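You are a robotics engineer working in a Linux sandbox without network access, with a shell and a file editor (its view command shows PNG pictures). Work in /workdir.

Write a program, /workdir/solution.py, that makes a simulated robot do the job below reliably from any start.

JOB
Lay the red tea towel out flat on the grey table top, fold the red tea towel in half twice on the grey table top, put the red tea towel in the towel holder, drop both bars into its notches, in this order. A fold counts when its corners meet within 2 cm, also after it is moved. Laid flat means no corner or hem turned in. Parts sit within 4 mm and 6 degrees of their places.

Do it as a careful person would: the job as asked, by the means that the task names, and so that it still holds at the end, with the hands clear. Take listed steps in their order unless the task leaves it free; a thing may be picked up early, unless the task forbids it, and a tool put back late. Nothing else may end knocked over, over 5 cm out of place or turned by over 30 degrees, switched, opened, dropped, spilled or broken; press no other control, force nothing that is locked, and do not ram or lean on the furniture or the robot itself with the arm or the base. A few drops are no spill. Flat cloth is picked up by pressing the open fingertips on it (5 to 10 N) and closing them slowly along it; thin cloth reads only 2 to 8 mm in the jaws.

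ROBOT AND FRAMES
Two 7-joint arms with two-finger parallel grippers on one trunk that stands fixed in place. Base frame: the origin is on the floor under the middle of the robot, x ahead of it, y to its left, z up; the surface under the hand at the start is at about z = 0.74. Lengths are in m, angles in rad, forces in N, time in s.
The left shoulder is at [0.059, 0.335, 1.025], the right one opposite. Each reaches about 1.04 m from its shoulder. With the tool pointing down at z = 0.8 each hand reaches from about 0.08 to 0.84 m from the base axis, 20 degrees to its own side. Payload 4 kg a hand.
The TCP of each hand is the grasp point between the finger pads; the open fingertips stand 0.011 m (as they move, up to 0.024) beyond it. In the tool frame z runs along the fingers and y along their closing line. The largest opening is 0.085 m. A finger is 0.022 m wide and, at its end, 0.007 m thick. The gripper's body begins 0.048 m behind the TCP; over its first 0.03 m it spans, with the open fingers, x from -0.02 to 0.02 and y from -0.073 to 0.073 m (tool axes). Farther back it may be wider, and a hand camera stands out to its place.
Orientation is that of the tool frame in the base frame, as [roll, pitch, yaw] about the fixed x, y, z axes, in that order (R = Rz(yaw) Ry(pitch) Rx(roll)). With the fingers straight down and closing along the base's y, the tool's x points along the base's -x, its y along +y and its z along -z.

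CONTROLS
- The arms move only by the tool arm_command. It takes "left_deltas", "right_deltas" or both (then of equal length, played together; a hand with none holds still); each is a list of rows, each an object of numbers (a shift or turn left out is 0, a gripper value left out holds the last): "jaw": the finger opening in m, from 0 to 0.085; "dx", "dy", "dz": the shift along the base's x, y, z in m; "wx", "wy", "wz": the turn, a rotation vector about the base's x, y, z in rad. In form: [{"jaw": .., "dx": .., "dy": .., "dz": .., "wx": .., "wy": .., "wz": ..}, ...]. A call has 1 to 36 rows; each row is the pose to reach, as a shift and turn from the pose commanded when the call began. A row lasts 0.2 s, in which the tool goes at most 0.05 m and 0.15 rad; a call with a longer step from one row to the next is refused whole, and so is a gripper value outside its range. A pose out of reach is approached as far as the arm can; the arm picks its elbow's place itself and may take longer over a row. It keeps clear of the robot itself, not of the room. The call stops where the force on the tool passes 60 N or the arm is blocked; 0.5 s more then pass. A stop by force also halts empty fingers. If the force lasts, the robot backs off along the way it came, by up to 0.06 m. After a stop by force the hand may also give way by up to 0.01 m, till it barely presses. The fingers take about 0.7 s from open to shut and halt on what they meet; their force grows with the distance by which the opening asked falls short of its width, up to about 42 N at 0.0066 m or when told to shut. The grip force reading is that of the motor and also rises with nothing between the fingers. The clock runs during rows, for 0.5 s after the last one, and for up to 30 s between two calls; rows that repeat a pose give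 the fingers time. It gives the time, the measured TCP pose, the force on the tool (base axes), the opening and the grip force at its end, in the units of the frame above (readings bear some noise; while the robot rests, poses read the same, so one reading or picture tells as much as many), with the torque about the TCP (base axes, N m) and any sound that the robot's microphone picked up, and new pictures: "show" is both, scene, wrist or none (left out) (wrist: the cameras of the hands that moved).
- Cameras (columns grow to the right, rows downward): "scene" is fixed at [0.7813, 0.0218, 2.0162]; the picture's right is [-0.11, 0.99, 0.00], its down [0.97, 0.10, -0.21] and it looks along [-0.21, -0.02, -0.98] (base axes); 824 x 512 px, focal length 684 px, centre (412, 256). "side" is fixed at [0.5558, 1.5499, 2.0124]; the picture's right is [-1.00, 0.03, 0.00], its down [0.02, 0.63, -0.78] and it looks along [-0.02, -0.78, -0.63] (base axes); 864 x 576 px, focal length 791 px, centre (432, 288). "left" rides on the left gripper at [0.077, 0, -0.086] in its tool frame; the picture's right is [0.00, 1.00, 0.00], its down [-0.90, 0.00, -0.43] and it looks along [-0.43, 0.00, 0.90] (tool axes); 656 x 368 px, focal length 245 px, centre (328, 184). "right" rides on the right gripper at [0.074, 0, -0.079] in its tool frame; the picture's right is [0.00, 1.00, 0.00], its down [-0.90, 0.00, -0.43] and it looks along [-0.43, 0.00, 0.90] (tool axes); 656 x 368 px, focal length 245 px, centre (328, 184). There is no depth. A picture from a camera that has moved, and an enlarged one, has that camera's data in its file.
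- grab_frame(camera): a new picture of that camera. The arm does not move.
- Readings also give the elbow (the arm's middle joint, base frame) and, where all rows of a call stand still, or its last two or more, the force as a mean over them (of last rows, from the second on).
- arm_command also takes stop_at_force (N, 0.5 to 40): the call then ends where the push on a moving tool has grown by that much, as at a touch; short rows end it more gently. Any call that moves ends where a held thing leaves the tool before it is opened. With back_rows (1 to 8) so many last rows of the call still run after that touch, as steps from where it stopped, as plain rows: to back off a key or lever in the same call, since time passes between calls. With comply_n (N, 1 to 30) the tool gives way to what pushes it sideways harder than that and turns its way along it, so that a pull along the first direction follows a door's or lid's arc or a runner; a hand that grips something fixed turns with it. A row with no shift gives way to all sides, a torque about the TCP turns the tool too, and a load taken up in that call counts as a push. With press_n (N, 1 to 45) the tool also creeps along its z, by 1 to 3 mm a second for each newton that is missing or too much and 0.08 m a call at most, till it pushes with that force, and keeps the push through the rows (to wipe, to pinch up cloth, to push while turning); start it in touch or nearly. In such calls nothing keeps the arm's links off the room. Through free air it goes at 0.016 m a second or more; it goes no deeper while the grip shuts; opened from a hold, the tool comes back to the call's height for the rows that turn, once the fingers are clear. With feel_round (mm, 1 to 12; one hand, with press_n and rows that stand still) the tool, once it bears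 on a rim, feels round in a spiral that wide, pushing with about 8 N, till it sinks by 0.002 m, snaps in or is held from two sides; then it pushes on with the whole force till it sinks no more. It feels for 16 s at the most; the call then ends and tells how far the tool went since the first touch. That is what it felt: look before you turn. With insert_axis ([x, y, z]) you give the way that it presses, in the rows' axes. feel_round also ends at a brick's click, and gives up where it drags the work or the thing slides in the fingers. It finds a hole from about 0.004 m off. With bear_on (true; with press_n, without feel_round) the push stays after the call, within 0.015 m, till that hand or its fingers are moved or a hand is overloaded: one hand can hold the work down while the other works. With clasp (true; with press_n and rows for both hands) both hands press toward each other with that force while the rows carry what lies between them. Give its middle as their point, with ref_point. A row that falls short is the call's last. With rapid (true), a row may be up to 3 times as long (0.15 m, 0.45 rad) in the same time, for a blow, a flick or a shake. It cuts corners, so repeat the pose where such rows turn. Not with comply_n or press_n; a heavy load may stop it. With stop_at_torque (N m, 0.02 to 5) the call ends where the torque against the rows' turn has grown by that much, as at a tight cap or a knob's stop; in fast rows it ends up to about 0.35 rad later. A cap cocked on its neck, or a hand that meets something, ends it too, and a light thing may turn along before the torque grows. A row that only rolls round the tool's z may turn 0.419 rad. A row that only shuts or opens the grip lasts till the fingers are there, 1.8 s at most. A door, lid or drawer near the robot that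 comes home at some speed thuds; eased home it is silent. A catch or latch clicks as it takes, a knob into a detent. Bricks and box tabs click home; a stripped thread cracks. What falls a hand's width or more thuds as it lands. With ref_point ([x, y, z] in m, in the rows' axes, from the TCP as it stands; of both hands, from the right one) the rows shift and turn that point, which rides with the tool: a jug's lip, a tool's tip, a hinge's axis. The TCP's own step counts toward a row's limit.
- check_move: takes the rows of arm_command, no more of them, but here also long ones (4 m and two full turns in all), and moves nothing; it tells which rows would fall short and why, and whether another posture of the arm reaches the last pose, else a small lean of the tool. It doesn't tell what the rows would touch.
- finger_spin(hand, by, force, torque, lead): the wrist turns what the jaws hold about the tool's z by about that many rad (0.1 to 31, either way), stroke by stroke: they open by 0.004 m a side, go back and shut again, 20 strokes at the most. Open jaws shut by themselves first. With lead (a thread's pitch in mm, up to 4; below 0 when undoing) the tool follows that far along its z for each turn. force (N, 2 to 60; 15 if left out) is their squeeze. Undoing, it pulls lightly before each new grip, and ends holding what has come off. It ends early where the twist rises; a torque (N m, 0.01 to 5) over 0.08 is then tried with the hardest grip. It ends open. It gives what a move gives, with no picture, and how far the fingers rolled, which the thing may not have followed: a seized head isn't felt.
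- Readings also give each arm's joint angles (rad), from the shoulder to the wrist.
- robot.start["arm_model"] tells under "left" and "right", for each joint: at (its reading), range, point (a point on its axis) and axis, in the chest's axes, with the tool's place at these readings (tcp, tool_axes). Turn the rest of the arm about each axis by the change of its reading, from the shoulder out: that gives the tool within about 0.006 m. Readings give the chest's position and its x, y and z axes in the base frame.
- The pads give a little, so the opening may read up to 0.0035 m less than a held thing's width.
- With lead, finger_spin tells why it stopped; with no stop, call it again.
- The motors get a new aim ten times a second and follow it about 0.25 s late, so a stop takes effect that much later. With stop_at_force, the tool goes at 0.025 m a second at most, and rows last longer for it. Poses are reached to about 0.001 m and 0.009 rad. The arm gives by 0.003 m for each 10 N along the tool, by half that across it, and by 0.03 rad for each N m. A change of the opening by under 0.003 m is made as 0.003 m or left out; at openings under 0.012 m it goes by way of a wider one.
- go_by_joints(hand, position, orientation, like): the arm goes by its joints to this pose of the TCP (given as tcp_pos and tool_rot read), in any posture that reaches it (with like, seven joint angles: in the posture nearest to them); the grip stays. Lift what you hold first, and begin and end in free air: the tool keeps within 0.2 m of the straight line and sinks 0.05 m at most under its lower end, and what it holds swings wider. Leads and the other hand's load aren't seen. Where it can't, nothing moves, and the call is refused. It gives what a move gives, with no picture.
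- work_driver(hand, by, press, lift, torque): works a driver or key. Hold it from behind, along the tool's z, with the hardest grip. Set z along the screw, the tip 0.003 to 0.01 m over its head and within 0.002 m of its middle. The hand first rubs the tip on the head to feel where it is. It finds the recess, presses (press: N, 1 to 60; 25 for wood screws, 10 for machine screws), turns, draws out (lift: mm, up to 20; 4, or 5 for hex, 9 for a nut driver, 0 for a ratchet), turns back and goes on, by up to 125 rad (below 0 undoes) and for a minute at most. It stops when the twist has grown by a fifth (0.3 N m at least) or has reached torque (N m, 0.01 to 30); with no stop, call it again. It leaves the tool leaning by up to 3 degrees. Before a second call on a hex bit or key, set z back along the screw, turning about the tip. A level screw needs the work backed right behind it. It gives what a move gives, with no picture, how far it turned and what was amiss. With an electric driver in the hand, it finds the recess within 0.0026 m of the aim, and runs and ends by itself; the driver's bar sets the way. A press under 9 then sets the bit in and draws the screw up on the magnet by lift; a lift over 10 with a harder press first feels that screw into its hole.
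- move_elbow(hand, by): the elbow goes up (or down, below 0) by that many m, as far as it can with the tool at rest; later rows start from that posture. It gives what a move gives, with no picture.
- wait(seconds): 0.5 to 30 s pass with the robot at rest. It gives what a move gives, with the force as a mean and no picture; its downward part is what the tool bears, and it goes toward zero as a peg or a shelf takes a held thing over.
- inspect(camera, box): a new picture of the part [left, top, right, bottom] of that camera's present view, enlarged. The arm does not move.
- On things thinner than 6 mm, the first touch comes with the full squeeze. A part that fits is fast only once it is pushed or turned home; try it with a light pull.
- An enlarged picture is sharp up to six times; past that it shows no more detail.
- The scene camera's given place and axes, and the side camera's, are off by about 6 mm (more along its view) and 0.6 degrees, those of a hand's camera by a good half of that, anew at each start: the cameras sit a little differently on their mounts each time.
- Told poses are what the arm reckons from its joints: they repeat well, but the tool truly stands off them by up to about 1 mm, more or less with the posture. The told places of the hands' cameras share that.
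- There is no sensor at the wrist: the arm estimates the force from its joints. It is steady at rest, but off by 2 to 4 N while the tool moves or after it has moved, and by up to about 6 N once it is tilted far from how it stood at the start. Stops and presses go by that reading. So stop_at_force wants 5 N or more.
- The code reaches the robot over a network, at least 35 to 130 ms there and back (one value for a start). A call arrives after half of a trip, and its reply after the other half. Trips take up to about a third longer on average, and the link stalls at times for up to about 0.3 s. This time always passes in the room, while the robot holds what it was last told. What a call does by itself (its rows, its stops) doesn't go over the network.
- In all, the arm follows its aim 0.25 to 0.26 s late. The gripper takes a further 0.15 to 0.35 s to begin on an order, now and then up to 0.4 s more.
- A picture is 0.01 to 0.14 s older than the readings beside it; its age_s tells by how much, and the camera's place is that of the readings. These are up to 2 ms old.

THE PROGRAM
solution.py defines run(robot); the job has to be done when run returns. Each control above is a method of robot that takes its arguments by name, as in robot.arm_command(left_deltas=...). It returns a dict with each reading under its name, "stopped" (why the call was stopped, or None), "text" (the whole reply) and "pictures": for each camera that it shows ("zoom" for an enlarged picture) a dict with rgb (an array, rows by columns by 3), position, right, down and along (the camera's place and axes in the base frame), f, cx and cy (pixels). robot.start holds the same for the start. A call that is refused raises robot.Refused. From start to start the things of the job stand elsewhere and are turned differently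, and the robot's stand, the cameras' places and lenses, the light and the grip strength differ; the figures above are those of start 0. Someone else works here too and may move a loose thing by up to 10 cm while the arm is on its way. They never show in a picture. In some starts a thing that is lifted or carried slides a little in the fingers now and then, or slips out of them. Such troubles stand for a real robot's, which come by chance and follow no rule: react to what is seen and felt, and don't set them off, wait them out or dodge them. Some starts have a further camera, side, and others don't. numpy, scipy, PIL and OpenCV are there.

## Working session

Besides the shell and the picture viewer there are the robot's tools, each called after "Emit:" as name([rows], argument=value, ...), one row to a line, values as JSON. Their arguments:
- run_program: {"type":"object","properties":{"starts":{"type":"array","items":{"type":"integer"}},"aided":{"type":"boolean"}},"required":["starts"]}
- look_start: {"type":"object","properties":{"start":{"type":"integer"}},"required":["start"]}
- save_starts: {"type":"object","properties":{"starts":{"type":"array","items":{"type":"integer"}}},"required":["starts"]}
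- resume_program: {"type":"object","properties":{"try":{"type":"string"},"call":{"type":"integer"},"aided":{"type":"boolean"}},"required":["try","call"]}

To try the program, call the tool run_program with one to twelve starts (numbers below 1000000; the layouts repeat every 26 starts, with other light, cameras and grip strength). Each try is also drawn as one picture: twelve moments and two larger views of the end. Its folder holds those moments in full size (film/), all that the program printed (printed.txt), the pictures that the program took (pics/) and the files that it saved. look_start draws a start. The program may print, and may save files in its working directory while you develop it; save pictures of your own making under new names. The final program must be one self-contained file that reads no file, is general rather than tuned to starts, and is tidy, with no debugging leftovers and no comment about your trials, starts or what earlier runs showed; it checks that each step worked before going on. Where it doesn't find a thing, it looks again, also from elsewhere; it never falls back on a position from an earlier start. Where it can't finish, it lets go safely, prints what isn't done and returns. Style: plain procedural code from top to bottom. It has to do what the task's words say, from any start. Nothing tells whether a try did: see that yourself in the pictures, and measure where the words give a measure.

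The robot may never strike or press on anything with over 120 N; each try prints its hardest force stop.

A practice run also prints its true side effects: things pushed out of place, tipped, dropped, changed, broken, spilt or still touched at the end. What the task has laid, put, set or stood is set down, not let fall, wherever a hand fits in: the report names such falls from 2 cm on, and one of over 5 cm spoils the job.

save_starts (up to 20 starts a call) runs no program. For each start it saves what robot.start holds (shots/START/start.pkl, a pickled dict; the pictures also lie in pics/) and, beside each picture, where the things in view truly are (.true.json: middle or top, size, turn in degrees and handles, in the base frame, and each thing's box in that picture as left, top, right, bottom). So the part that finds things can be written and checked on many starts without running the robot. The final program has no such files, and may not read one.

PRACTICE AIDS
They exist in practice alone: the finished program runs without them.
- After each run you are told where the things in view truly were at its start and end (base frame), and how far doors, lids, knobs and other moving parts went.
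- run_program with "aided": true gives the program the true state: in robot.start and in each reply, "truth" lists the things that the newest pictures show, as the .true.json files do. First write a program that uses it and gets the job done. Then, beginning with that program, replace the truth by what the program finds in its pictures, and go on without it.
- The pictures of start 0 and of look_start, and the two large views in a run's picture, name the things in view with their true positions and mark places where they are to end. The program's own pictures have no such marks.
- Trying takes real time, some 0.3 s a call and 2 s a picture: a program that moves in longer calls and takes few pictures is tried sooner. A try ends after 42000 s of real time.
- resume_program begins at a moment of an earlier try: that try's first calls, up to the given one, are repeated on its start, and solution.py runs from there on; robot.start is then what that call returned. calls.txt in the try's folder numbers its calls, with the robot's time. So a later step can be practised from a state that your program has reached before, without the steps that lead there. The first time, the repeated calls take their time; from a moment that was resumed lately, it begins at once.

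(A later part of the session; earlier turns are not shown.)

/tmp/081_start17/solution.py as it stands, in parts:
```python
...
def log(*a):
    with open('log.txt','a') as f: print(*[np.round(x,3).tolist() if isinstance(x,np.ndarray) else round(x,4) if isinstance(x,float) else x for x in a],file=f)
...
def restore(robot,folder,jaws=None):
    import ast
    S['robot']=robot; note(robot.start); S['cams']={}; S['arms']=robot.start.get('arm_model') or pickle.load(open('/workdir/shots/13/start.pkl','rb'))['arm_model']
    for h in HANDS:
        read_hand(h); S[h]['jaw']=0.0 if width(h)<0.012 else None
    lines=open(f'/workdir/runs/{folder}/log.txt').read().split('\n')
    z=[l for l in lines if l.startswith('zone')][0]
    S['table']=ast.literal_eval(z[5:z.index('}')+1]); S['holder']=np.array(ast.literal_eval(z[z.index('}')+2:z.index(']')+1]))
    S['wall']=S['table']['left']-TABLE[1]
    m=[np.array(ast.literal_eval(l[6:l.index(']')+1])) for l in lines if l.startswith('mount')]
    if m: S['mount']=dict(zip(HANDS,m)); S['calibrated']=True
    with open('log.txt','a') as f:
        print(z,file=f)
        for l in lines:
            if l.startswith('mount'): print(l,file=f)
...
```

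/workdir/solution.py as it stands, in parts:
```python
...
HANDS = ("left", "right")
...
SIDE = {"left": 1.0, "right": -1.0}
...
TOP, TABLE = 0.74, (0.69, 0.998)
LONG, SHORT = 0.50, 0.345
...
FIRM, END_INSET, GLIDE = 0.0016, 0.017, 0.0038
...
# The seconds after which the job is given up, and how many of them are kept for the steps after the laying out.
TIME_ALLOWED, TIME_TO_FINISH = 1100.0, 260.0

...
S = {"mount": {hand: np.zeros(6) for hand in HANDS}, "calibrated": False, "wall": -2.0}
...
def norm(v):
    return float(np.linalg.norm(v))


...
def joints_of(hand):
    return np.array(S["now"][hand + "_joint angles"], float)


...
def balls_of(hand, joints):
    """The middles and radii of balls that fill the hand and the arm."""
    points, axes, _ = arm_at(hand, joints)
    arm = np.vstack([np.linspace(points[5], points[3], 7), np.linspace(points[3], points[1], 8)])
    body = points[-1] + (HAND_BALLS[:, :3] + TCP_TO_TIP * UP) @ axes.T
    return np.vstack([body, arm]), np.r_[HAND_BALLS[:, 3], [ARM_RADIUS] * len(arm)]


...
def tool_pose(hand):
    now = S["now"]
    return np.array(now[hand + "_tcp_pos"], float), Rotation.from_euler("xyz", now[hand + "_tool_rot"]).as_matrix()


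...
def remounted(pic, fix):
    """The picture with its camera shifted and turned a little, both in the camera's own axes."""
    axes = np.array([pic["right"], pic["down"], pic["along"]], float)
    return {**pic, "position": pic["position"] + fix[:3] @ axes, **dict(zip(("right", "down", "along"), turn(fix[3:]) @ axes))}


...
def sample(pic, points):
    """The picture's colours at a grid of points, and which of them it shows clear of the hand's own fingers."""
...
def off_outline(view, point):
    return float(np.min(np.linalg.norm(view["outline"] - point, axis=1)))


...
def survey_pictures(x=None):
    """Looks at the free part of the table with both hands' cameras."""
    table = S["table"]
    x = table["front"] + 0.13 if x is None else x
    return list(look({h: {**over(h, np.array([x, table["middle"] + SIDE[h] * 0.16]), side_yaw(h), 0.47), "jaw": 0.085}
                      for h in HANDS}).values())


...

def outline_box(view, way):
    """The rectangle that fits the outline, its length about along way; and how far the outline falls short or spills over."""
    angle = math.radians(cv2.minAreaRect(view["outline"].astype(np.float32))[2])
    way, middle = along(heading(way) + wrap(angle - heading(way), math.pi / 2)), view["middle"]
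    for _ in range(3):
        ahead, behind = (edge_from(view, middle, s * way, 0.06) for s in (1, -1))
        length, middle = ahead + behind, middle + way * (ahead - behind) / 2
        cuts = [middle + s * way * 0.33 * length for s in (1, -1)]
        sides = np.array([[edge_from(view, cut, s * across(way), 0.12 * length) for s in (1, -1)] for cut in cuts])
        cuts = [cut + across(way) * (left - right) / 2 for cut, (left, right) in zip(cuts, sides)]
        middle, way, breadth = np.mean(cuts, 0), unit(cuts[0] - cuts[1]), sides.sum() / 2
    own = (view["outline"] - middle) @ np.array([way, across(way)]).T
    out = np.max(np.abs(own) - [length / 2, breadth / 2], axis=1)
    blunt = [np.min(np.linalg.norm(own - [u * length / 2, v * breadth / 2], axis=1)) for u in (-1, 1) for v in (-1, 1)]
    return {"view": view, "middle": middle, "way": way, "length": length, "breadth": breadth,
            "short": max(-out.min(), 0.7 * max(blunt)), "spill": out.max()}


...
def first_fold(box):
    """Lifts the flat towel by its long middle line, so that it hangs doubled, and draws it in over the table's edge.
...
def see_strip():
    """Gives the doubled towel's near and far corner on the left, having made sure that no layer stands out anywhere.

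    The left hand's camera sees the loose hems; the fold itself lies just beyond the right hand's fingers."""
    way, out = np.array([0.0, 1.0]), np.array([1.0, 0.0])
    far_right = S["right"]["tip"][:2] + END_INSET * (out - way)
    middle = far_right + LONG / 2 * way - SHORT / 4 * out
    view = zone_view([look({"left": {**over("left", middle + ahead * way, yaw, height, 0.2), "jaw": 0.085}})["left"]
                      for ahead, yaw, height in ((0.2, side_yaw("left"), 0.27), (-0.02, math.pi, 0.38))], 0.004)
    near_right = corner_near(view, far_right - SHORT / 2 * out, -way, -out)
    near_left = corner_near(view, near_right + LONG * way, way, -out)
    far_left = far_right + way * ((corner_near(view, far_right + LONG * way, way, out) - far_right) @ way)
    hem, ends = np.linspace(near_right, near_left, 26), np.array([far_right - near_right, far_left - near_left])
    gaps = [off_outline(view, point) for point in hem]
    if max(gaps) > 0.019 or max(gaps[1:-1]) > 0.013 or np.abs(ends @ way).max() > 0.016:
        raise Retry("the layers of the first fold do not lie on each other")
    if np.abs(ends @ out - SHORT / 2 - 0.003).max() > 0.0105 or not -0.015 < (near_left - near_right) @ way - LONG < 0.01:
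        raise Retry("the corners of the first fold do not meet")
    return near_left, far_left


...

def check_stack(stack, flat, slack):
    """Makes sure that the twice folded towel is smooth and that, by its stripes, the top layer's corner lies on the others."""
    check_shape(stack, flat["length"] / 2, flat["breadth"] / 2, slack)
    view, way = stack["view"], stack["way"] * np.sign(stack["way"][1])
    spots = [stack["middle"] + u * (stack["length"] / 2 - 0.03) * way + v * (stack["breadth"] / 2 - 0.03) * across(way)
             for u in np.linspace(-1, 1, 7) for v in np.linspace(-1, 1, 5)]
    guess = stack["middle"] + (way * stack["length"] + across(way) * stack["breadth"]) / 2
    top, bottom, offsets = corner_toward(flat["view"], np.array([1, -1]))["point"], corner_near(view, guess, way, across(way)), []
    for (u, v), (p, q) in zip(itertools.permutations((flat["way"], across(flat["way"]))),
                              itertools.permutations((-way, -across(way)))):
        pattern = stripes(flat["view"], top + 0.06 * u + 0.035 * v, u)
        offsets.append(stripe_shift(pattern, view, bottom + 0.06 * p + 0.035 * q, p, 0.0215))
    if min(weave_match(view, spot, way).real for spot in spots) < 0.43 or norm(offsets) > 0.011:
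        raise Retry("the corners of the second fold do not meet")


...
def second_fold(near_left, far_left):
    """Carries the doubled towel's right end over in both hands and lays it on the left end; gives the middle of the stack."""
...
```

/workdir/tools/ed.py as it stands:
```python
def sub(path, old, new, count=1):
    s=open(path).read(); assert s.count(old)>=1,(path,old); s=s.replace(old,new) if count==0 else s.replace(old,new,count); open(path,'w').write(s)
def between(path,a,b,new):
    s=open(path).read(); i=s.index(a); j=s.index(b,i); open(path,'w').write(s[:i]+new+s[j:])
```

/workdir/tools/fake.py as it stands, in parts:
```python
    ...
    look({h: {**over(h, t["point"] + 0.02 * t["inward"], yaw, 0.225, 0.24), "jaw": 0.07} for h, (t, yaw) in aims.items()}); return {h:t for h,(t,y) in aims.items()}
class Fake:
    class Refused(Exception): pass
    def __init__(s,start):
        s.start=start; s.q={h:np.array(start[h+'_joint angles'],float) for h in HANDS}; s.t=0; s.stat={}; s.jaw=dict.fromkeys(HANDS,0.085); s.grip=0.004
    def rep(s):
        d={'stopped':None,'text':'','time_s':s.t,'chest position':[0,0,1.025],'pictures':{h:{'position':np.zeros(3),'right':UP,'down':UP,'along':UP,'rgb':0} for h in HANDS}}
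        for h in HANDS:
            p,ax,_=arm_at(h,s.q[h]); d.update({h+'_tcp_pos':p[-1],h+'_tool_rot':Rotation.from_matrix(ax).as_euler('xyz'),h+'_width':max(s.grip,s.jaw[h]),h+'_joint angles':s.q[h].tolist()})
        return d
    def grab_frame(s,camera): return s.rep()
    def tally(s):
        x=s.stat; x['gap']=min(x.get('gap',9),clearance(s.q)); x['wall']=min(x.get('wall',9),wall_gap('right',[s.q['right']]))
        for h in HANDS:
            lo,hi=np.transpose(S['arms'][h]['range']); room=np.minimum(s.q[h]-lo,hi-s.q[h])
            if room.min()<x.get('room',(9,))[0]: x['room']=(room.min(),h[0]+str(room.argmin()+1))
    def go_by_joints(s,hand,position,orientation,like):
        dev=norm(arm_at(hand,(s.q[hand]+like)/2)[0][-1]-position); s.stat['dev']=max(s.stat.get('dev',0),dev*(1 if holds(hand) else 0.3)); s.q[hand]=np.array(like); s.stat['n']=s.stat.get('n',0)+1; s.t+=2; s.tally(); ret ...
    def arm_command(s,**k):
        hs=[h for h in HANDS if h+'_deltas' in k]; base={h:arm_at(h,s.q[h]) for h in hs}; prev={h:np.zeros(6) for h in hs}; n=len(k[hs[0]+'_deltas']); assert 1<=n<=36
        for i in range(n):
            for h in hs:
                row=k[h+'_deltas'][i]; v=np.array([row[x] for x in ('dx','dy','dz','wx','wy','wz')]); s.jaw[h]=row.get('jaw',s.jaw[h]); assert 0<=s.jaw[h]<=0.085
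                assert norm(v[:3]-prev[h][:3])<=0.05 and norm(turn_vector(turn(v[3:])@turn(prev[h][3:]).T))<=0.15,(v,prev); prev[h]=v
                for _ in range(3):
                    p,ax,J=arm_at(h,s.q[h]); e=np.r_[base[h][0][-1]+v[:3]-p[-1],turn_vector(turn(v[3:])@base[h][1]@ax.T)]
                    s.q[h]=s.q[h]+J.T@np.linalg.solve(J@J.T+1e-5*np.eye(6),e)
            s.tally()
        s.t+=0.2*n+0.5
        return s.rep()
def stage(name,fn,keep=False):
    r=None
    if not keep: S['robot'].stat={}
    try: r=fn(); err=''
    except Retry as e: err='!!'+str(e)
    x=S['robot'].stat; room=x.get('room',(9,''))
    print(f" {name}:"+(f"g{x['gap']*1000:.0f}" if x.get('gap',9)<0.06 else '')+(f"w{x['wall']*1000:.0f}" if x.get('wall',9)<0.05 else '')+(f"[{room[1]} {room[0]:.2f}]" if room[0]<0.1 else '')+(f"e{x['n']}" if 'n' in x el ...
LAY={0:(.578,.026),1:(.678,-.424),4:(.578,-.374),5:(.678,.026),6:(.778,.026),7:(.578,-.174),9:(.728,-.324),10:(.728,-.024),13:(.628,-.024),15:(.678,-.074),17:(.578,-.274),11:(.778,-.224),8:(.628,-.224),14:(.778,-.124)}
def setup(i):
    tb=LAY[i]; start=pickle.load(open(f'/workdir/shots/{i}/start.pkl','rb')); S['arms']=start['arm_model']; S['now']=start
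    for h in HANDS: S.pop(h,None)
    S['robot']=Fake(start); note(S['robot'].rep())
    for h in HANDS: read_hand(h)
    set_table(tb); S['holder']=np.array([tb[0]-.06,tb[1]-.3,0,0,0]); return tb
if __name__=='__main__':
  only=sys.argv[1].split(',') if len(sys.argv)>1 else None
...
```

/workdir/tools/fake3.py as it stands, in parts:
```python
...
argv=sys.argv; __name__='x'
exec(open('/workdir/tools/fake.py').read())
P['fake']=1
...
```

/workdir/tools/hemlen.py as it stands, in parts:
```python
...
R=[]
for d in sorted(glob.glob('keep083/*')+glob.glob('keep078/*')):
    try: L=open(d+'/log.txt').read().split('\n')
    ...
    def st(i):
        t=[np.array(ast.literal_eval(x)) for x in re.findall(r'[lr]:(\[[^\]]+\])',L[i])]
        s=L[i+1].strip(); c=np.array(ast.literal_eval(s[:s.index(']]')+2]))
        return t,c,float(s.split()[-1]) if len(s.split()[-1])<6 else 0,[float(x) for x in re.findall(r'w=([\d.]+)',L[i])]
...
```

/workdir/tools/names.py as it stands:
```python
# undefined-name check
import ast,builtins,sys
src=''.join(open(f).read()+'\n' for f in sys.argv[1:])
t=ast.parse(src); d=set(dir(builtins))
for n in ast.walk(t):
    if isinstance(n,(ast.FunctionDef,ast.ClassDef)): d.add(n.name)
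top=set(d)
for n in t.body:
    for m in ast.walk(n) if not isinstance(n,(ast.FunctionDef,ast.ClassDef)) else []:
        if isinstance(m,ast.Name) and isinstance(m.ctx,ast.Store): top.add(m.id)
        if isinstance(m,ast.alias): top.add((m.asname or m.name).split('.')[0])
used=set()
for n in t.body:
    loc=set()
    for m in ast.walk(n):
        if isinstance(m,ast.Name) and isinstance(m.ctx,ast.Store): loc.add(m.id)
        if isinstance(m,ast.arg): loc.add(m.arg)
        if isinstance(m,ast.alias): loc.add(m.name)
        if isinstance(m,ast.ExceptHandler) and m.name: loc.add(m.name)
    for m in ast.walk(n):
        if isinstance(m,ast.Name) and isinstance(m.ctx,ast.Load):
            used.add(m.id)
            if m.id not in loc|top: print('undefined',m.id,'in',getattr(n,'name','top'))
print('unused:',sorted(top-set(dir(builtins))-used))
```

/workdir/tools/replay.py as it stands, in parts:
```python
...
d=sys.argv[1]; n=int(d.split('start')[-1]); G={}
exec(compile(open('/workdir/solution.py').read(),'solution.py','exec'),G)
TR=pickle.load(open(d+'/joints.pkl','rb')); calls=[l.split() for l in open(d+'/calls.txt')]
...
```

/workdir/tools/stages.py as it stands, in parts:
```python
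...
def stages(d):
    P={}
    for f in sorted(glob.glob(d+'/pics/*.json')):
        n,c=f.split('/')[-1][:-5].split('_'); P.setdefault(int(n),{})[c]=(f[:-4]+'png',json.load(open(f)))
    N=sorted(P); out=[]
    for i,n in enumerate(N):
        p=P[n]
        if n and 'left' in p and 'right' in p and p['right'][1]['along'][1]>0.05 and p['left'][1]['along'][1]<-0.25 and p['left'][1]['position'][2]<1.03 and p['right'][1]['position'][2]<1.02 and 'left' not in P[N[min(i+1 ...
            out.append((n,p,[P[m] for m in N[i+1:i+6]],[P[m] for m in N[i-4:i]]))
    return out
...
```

```bash
cd /workdir; cat > tools/fakesol.py <<'E'
# kinematic dry run of solution.py's folds for all table places; also how much of the strip the right hand hides
import pickle,sys
exec(open('/workdir/solution.py').read())
src=open('/workdir/tools/fake.py').read()
exec(src[src.index('class Fake:'):src.index("if __name__")])
def set_table(tb):
    near=tb[0]-0.345; S['wall']=tb[1]-0.499
    S['table']=dict(right=tb[1]-0.134,near=near,far=tb[0]+0.345,left=tb[1]+0.499,middle=tb[1]+0.183,front=max(near+0.035,0.37))
middle_end=lambda b,h:b['middle']+SIDE[h]*b['way']*.246
corner_near=lambda v,g,u,w:g; held_depth=lambda p,d:d; cloth_view=lambda *a:1; off_outline=lambda *a:0
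def zone_view(pics,h):
    tcp,ax=tool_pose('left'); cam=tcp+ax@[0.077,0,-0.086]; t=S['right']['tip']
    p,r=balls_of('right',joints_of('right'))
    x,y=np.meshgrid(np.arange(-.175,.02,.004),np.arange(-.025,.48,.004),indexing='ij'); g=np.stack([x+t[0],y+t[1],0*x+TOP],-1)
    d=g-cam; n=np.linalg.norm(d,axis=-1,keepdims=True); d/=n
    s=np.einsum('ijk,bk->ijb',d,p-cam); miss=np.sqrt(np.maximum(((p-cam)**2).sum(1)-s**2,0))
    hid=((miss<r+0.012)&(s>0)).any(-1)
    pic=dict(position=cam,right=ax@[0,1,0],down=ax@[-.9,0,-.43],along=ax@[-.43,0,.9],f=245,cx=328,cy=184,rgb=np.zeros((368,656,3)),jaw=.085)
    sh=sample(pic,g)[1]
    print(' [cam',np.round(cam-t,2),'hid x>%.3f y<%.3f'%((x[hid].min(),y[hid].max()) if hid.any() else (0,0)),'shown %.2f]'%sh.mean(),end='')
    return 1
for i in LAY:
    tb=setup(i); T=S['table']; print(tb,end=''); m=np.array([T['front']+SHORT/2,T['middle']])
    stage('f1',lambda:[survey_pictures(),first_fold(dict(middle=m,way=np.array([0,1.]),length=LONG,breadth=SHORT))])
    t0=S['robot'].t; c=stage('see',see_strip); t1=S['robot'].t
    if c is not None: stage('f2',lambda:second_fold(*c))
    print(' t %.1f'%(t1-t0))
E
python3 tools/fakesol.py
```

```text
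(0.578, 0.026) f1:e1 [cam [0.01 0.21 0.37] hid x>-0.095 y<0.059 shown 1.00] see: f2:g36 t 4.4
(0.678, -0.424) f1: [cam [-0.01  0.24  0.37] hid x>-0.083 y<0.047 shown 1.00] see:e1 f2:g36 t 6.4
(0.578, -0.374) f1: [cam [-0.    0.23  0.37] hid x>-0.091 y<0.055 shown 1.00] see: f2:g36e1 t 4.4
(0.678, 0.026) f1: [cam [0.01 0.21 0.37] hid x>-0.095 y<0.059 shown 1.00] see: f2:g36 t 4.4
(0.778, 0.026) f1: [cam [0.01 0.21 0.37] hid x>-0.095 y<0.059 shown 1.00] see: f2:g28 t 4.4
(0.578, -0.174) f1:[l4 0.10] [cam [0.01 0.21 0.37] hid x>-0.095 y<0.059 shown 1.00] see: f2:g36 t 4.4
(0.728, -0.324) f1: [cam [-0.    0.22  0.37] hid x>-0.091 y<0.055 shown 1.00] see:e1 f2:g36 t 6.4
(0.728, -0.024) f1: [cam [0.01 0.21 0.37] hid x>-0.095 y<0.059 shown 1.00] see: f2:g33 t 4.4
(0.628, -0.024) f1:e2 [cam [0.01 0.21 0.37] hid x>-0.095 y<0.059 shown 1.00] see: f2:g34 t 4.4
(0.678, -0.074) f1:[r7 0.09]e1d5 [cam [0.01 0.21 0.37] hid x>-0.095 y<0.059 shown 1.00] see: f2:g34 t 4.4
(0.578, -0.274) f1:[l4 0.09] [cam [0.01 0.21 0.37] hid x>-0.095 y<0.059 shown 1.00] see: f2:g36e1 t 4.4
(0.778, -0.224) f1: [cam [-0.01  0.23  0.37] hid x>-0.087 y<0.055 shown 1.00] see:e1 f2:g30 t 6.4
(0.628, -0.224) f1: [cam [0.01 0.21 0.37] hid x>-0.095 y<0.059 shown 1.00] see: f2:g36e1 t 4.4
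(0.778, -0.124) f1: [cam [0.01 0.21 0.37] hid x>-0.095 y<0.059 shown 1.00] see: f2:g29 t 4.4
```

```bash
cd /workdir; cat > tools/stripchk.py <<'E'
# see_strip's measures on recorded strips (hands' places from the log)
import glob,re,ast,json,pickle,sys
exec(open('/workdir/solution.py').read())
np.set_printoptions(linewidth=250,suppress=True)
def load(f,hand,mount):
    p={a:np.array(b) if isinstance(b,list) else b for a,b in json.load(open(f)).items()}; p['rgb']=cv2.imread(f[:-4]+'png')[...,::-1].copy()
    return {**remounted(p,mount[hand]),'jaw':0.085}
for d in sorted(glob.glob('keep083/*')+glob.glob('keep078/*')):
    L=open(d+'/log.txt').read().split('\n')
    z=[l for l in L if l.startswith('zone')][0]; S['table']=ast.literal_eval(z[5:z.index('}')+1])
    m=[np.array(ast.literal_eval(l[6:l.index(']')+1])) for l in L if l.startswith('mount')]
    if not m: continue
    mount=dict(zip(HANDS,m))
    J={}
    for f in sorted(glob.glob(d+'/pics/*.json')):
        n,c=f.split('/')[-1][:-5].split('_'); J.setdefault(int(n),{})[c]=f
    for k in [i for i,l in enumerate(L) if l.startswith('FOLD1')]:
        la=max(i for i in range(k) if L[i].startswith('[laid]')); tl,tr=[np.array(ast.literal_eval(x)) for x in re.findall(r'[lr]:(\[[^\]]+\])',L[la])]
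        s=L[la+1].strip(); c=np.array(ast.literal_eval(s[:s.index(']]')+2]))
        # the close pictures of the strip: cameras over its two ends
        cand=[]
        for n,p in J.items():
            if 'left' in p and 'right' in p:
                a,b=(np.array(json.load(open(p[h]))['position']) for h in HANDS)
                if abs(a[2]-1.01)<.006 and abs(a[0]-(tl[0]-.072))<.03 and abs(a[1]-(tl[1]-.085))<.04 and abs(b[1]-(tr[1]+.085))<.04: cand.append(n)
        nth=len([i for i in range(k) if L[i].startswith('FOLD1')])
        if len(cand)<=nth: print(d,'no pics'); continue
        n=cand[nth]; N=sorted(J); prev=N[N.index(n)-1]; nxt=N[N.index(n)+1]
        for name,fs in (('near',[(J[n]['left'],'left'),(J[prev]['right'],'right')]),('obl',[(J[n]['left'],'left'),(J[nxt].get('left'),'left')])):
            if not all(f for f,_ in fs): continue
            view=zone_view([load(f,h,mount) for f,h in fs],0.004)
            way,out=np.array([0.,1]),np.array([1.,0]); far_right=tr[:2]+END_INSET*(out-way)
            try:
                near_right = corner_near(view, far_right - SHORT / 2 * out, -way, -out)
                near_left = corner_near(view, near_right + LONG * way, way, -out)
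                fl=corner_near(view, far_right + LONG * way, way, out); far_left = far_right + way * ((fl - far_right) @ way)
            except Retry as e: print(d[8:],name,e); continue
            hem, ends = np.linspace(near_right, near_left, 26), np.array([far_right - near_right, far_left - near_left])
            gaps = [off_outline(view, point) for point in hem]; f=lambda v:np.round(np.array(v)*1000).astype(int)
            r=np.argsort(c[:,1])
            print('%-12s'%d[8:],'%-4s'%name,'gap',f([max(gaps),max(gaps[1:-1])]),'skew',f(ends@way),'br',f(ends@out-SHORT/2-.003),'len',f((near_left-near_right)@way-LONG),'fl',f(fl[0]-far_left[0]),'| true R',f(c[r[0]]-c[r[1]]),'L',f(c[r[2]]-c[r[3]]))
E
python3 tools/stripchk.py
```

```text
078_start1 near the towel is not where it was
078_start1 obl the towel is not where it was
078_start17 near the towel is not where it was
078_start17 obl the towel is not where it was
078_start18 near the towel is not where it was
078_start18 obl the towel is not where it was
078_start5 near the towel is not where it was
078_start5 obl the towel is not where it was
078_start6 near the towel is not where it was
078_start6 obl the towel is not where it was
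083_start0 near the towel is not where it was
083_start0 obl the towel is not where it was
083_start0 near the towel is not where it was
083_start0 obl the towel is not where it was
083_start10 near the towel is not where it was
083_start10 obl the towel is not where it was
083_start12 near the towel is not where it was
083_start12 obl the towel is not where it was
083_start14 near the towel is not where it was
083_start14 obl the towel is not where it was
083_start16 near the towel is not where it was
083_start16 obl the towel is not where it was
083_start28 near the towel is not where it was
083_start28 obl the towel is not where it was
083_start30 near the towel is not where it was
083_start30 obl the towel is not where it was
083_start30 near the towel is not where it was
083_start30 obl the towel is not where it was
083_start37 near the towel is not where it was
083_start37 obl the towel is not where it was
083_start37 near the towel is not where it was
083_start37 obl the towel is not where it was
083_start39 near the towel is not where it was
083_start39 obl the towel is not where it was
083_start7 near the towel is not where it was
083_start7 obl the towel is not where it was
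083_start9 near the towel is not where it was
083_start9 obl the towel is not where it was
```

```bash
cd /workdir; grep -n "^mount\|^zone" keep083/083_start10/log.txt; sed -e 's/except Retry as e: print(d\[8:\],name,e); continue/except Retry as e:\n                import traceback; traceback.print_exc(); print(fs,tl,tr,far_right,view and (view["outline"].min(0),view["outline"].max(0))); sys.exit()/' -e "s/glob.glob('keep083\/\*')+glob.glob('keep078\/\*')/['keep083\/083_start10']/" tools/stripchk.py > /tmp/sc.py; python3 /tmp/sc.py
```

```text
3:zone {'near': 0.378, 'front': 0.413, 'far': 1.068, 'left': 0.482, 'right': -0.162, 'middle': 0.16} [0.667, -0.328, 0.0, 0.0, 0.0] [-0.2, -0.192]
50:mount [0.0013, -0.0049, 0.0061, -0.0006, 0.0007, 0.0025] 0.0295
51:mount [0.0009, 0.0004, 0.001, -0.0008, 0.0024, 0.0055] 0.0327
[('keep083/083_start10/pics/109_left.json', 'left'), ('keep083/083_start10/pics/108_right.json', 'right')] [0.575 0.347 0.75 ] [ 0.575 -0.113  0.75 ] [ 0.592 -0.13 ] (array([ 0.40319876, -0.13499998]), array([0.593, 0.171]))Traceback (most recent call last):
  File "/tmp/sc.py", line 35, in <module>
    near_left = corner_near(view, near_right + LONG * way, way, -out)
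  File "<string>", line 1303, in corner_near
Retry: the towel is not where it was
```

```bash
cd /workdir; python3 - <<'E'
exec(open('tools/ed.py').read())
sub('tools/stripchk.py',"(('near',[(J[n]['left'],'left'),(J[prev]['right'],'right')]),('obl',[(J[n]['left'],'left'),(J[nxt].get('left'),'left')]))","(('far',[(J[n]['left'],'left'),(J[prev]['left'],'left'),(J[prev]['right'],'right')]),)")
sub('tools/stripchk.py',"'| true R'","'cam',f(np.array(json.load(open(J[prev]['right']))['position'])-tr),'| true R'")
E
python3 tools/stripchk.py
```

```text
078_start1   far  gap [9 9] skew [ 3 -5] br [1 4] len 0 fl 2 cam [-31 124 462] | true R [ 3 -3  0] L [  7  -4 -12]
078_start17  far  gap [11 11] skew [ 4 -6] br [4 1] len 1 fl 2 cam [-33 160 461] | true R [ -4 -11 -15] L [ 7 -1  0]
078_start18  far  gap [6 6] skew [ 4 -4] br [4 6] len 3 fl 0 cam [-79 157 462] | true R [ 0 -7 -1] L [ 1 -5 -2]
078_start5   far  gap [9 9] skew [ 5 -2] br [5 4] len 0 fl 0 cam [-41 179 462] | true R [-1 -4 -2] L [-1  0  1]
078_start6   far  gap [9 9] skew [ 4 -5] br [4 2] len 2 fl 0 cam [-80 157 461] | true R [  1  -8 -12] L [ 5 -2 -4]
083_start0   far  gap [10 10] skew [ 6 -3] br [2 3] len 0 fl -1 cam [-41 171 456] | true R [ -3 -15 -15] L [ 1 -2 -1]
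083_start0   far  gap [8 8] skew [ 7 -3] br [5 5] len 0 fl 0 cam [-38 171 453] | true R [ 2  0 -3] L [-2 -5  3]
083_start10  far  gap [10 10] skew [ 3 -3] br [1 4] len 1 fl 1 cam [-40 188 462] | true R [ 3 -1  0] L [  6  -7 -10]
083_start12  far  gap [11 11] skew [ 6 -5] br [4 1] len 2 fl 2 cam [-41 177 462] | true R [ 2 -6  0] L [ 2 -1 -1]
083_start14  far  gap [11 11] skew [ 6 -3] br [3 4] len -2 fl 0 cam [-40 188 461] | true R [ -8 -14 -21] L [ 16 -16  -3]
083_start16  far  gap [6 6] skew [ 6 -4] br [5 6] len 3 fl -1 cam [-39 182 461] | true R [ 0 -1 13] L [-4 -7 12]
083_start28  far  gap [11 11] skew [ 5 -5] br [2 4] len -1 fl 0 cam [-33 133 463] | true R [ 5 -5  3] L [ 7 -5 -9]
083_start30  far  gap [9 9] skew [ 5 -4] br [5 4] len -2 fl 0 cam [-32 128 462] | true R [-1 -4  1] L [-1 -8  3]
083_start30  far  gap [9 8] skew [-2 -5] br [2 0] len -1 fl 5 cam [-32 131 462] | true R [-10  -3 -13] L [-18  -5   8]
083_start37  far  gap [9 9] skew [ 4 -3] br [1 4] len 4 fl 0 cam [-32 119 461] | true R [ 3 -2  0] L [ 4 -4 -3]
083_start37  far  gap [8 8] skew [10 -2] br [2 4] len 6 fl -2 cam [-33 118 462] | true R [-2 -6  4] L [  4 -17  14]
083_start39  far  gap [9 9] skew [ 5 -3] br [1 5] len 2 fl -1 cam [-31 156 460] | true R [  2  -6 -11] L [ 4 -6 -7]
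083_start7   far  gap [10 10] skew [ 4 -4] br [4 3] len 0 fl 0 cam [-32 167 463] | true R [ -2  -3 -11] L [ 1 -1 -1]
083_start9   far  gap [13 13] skew [ 5 -3] br [3 1] len 1 fl -3 cam [-33 119 463] | true R [-3 -3  4] L [  0 -14   1]
```

```bash
cd /workdir; python3 - <<'E'
exec(open('tools/ed.py').read())
p='solution.py'
sub(p,'''    hem, ends = np.linspace(near_right, near_left, 26), np.array([far_right - near_right, far_left - near_left])
    gaps = [off_outline(view, point) for point in hem]
    if max(gaps) > 0.019 or max(gaps[1:-1]) > 0.013 or np.abs(ends @ way).max() > 0.016:
''','''    ends = np.array([far_right - near_right, far_left - near_left])
    if max(off_outline(view, p) for p in np.linspace(near_right, near_left, 26)) > 0.02 or np.abs(ends @ way).max() > 0.016:
''')
sub(p,"np.abs(ends @ out - SHORT / 2 - 0.003).max() > 0.0105","np.abs(ends @ out - SHORT / 2 - 0.004).max() > 0.0095")
sub(p,"1100.0, 260.0","1180.0, 260.0")
E
python3 tools/names.py solution.py; awk 'length>130' solution.py; python3 tools/fakesol.py | cut -c1-140 | head -4
cat > /tmp/cs.py <<'E'
import pickle,glob,ast
out=[]
for f in ('tools/solution_084.py','solution.py'):
    G={}; exec(open(f).read(),G); res=[]
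    for d in sorted(glob.glob('keep083/*')):
        L=open(d+'/log.txt').read().split('\n'); z=[l for l in L if l.startswith('zone')][0]; G['S']['table']=ast.literal_eval(z[5:z.index('}')+1])
        P=sorted(glob.glob(d+'/v*.pkl')); 
        for i,s in enumerate(P):
            if 'stack' not in s: continue
            ms=[m for m in P[:i] if 'measure' in m]
            if len(ms)<2: continue
            flat=G['outline_box'](G['zone_view'](pickle.load(open(ms[-2],'rb'))[0]),[0.,1.])
            pics=pickle.load(open(s,'rb'))[0]; pics=pics if isinstance(pics,list) else [pics]; c=pics[0]['position'][:2]
            v=G['cloth_view'](pics,c-.35,c+.3,.008)
            try: G['check_stack'](G['outline_box'](v,[0.,-1.]),flat,.02); r='ok'
            except G['Retry'] as e: r=str(e)[4:11]
            res.append(r)
    print(f,res)
E
python3 /tmp/cs.py; timeout 250 python3 tools/replay.py keep083/083_start10; sed -n '/^def see_strip/,/^def check_shape/p;/^def take_end/,/^def take_flap/p' solution.py
```

```text
unused: []
(0.578, 0.026) f1:e1 [cam [0.01 0.21 0.37] hid x>-0.095 y<0.059 shown 1.00] see: f2:g36 t 4.4
(0.678, -0.424) f1: [cam [-0.01  0.24  0.37] hid x>-0.083 y<0.047 shown 1.00] see:e1 f2:g36 t 6.4
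(0.578, -0.374) f1: [cam [-0.    0.23  0.37] hid x>-0.091 y<0.055 shown 1.00] see: f2:g36e1 t 4.4
(0.678, 0.026) f1: [cam [0.01 0.21 0.37] hid x>-0.095 y<0.059 shown 1.00] see: f2:g36 t 4.4
tools/solution_084.py ['ok', 'ok', 'ok', 'ok', 'ok', 'ok', 'corners', 'ok', 'ok', 'corners', 'ok', 'corners', 'ok', 'ok', 'ok', 'corners', 'layers ', 'layers ']
solution.py ['ok', 'ok', 'ok', 'ok', 'ok', 'ok', 'corners', 'ok', 'ok', 'corners', 'ok', 'corners', 'ok', 'ok', 'ok', 'corners', 'layers ', 'layers ']
call 80: other hands at 227.1
keep083/083_start10 calls 80 of 150 t 227.1 worst 0.0022 cpu 5
def see_strip():
    """Gives the doubled towel's near and far corner on the left, having made sure that no layer stands out anywhere.

    The left hand's camera sees the loose hems; the fold itself lies just beyond the right hand's fingers."""
    way, out = np.array([0.0, 1.0]), np.array([1.0, 0.0])
    far_right = S["right"]["tip"][:2] + END_INSET * (out - way)
    middle = far_right + LONG / 2 * way - SHORT / 4 * out
    view = zone_view([look({"left": {**over("left", middle + ahead * way, yaw, height, 0.2), "jaw": 0.085}})["left"]
                      for ahead, yaw, height in ((0.2, side_yaw("left"), 0.27), (-0.02, math.pi, 0.38))], 0.004)
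    near_right = corner_near(view, far_right - SHORT / 2 * out, -way, -out)
    near_left = corner_near(view, near_right + LONG * way, way, -out)
    far_left = far_right + way * ((corner_near(view, far_right + LONG * way, way, out) - far_right) @ way)
    ends = np.array([far_right - near_right, far_left - near_left])
    if max(off_outline(view, p) for p in np.linspace(near_right, near_left, 26)) > 0.02 or np.abs(ends @ way).max() > 0.016:
        raise Retry("the layers of the first fold do not lie on each other")
    if np.abs(ends @ out - SHORT / 2 - 0.004).max() > 0.0095 or not -0.015 < (near_left - near_right) @ way - LONG < 0.01:
        raise Retry("the corners of the first fold do not meet")
    return near_left, far_left


def check_shape(box, length, breadth, slack):
def take_end(corner, way):
    """Lifts the right end of the first fold, pinching it anew if it slips; gives how far from the fold's edge it is held."""
    out, yaw = -across(way), heading(way) + math.pi
    if lifts(["right"]):
        return END_INSET - 0.001
    for depth, tilt in ((0.024, 0.0), (0.024, 0.06), (0.027, 0.1)):
        pic = look({"right": {**over("right", corner + END_INSET * way, yaw, 0.24, 0.2), "jaw": 0.06}})["right"]
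        view = cloth_view([pic], corner - 0.13, corner + 0.13, 0.006)
        corner = corner_near(view, corner, -way, out)
        pinch({"right": (corner + END_INSET * way, -out, depth, yaw)}, tilt)
        if lifts(["right"]):
            return depth - 0.01
    raise Retry("the doubled towel is not firmly held")


def take_flap(way, hem_length):
```

```bash
cd /workdir; cp solution.py tools/solution_085.py; python3 -c "import ast;ast.parse(open('solution.py').read())"; df -h /workdir | tail -1
```

```text
/dev/vda        252G   21G   61G  25% /
```

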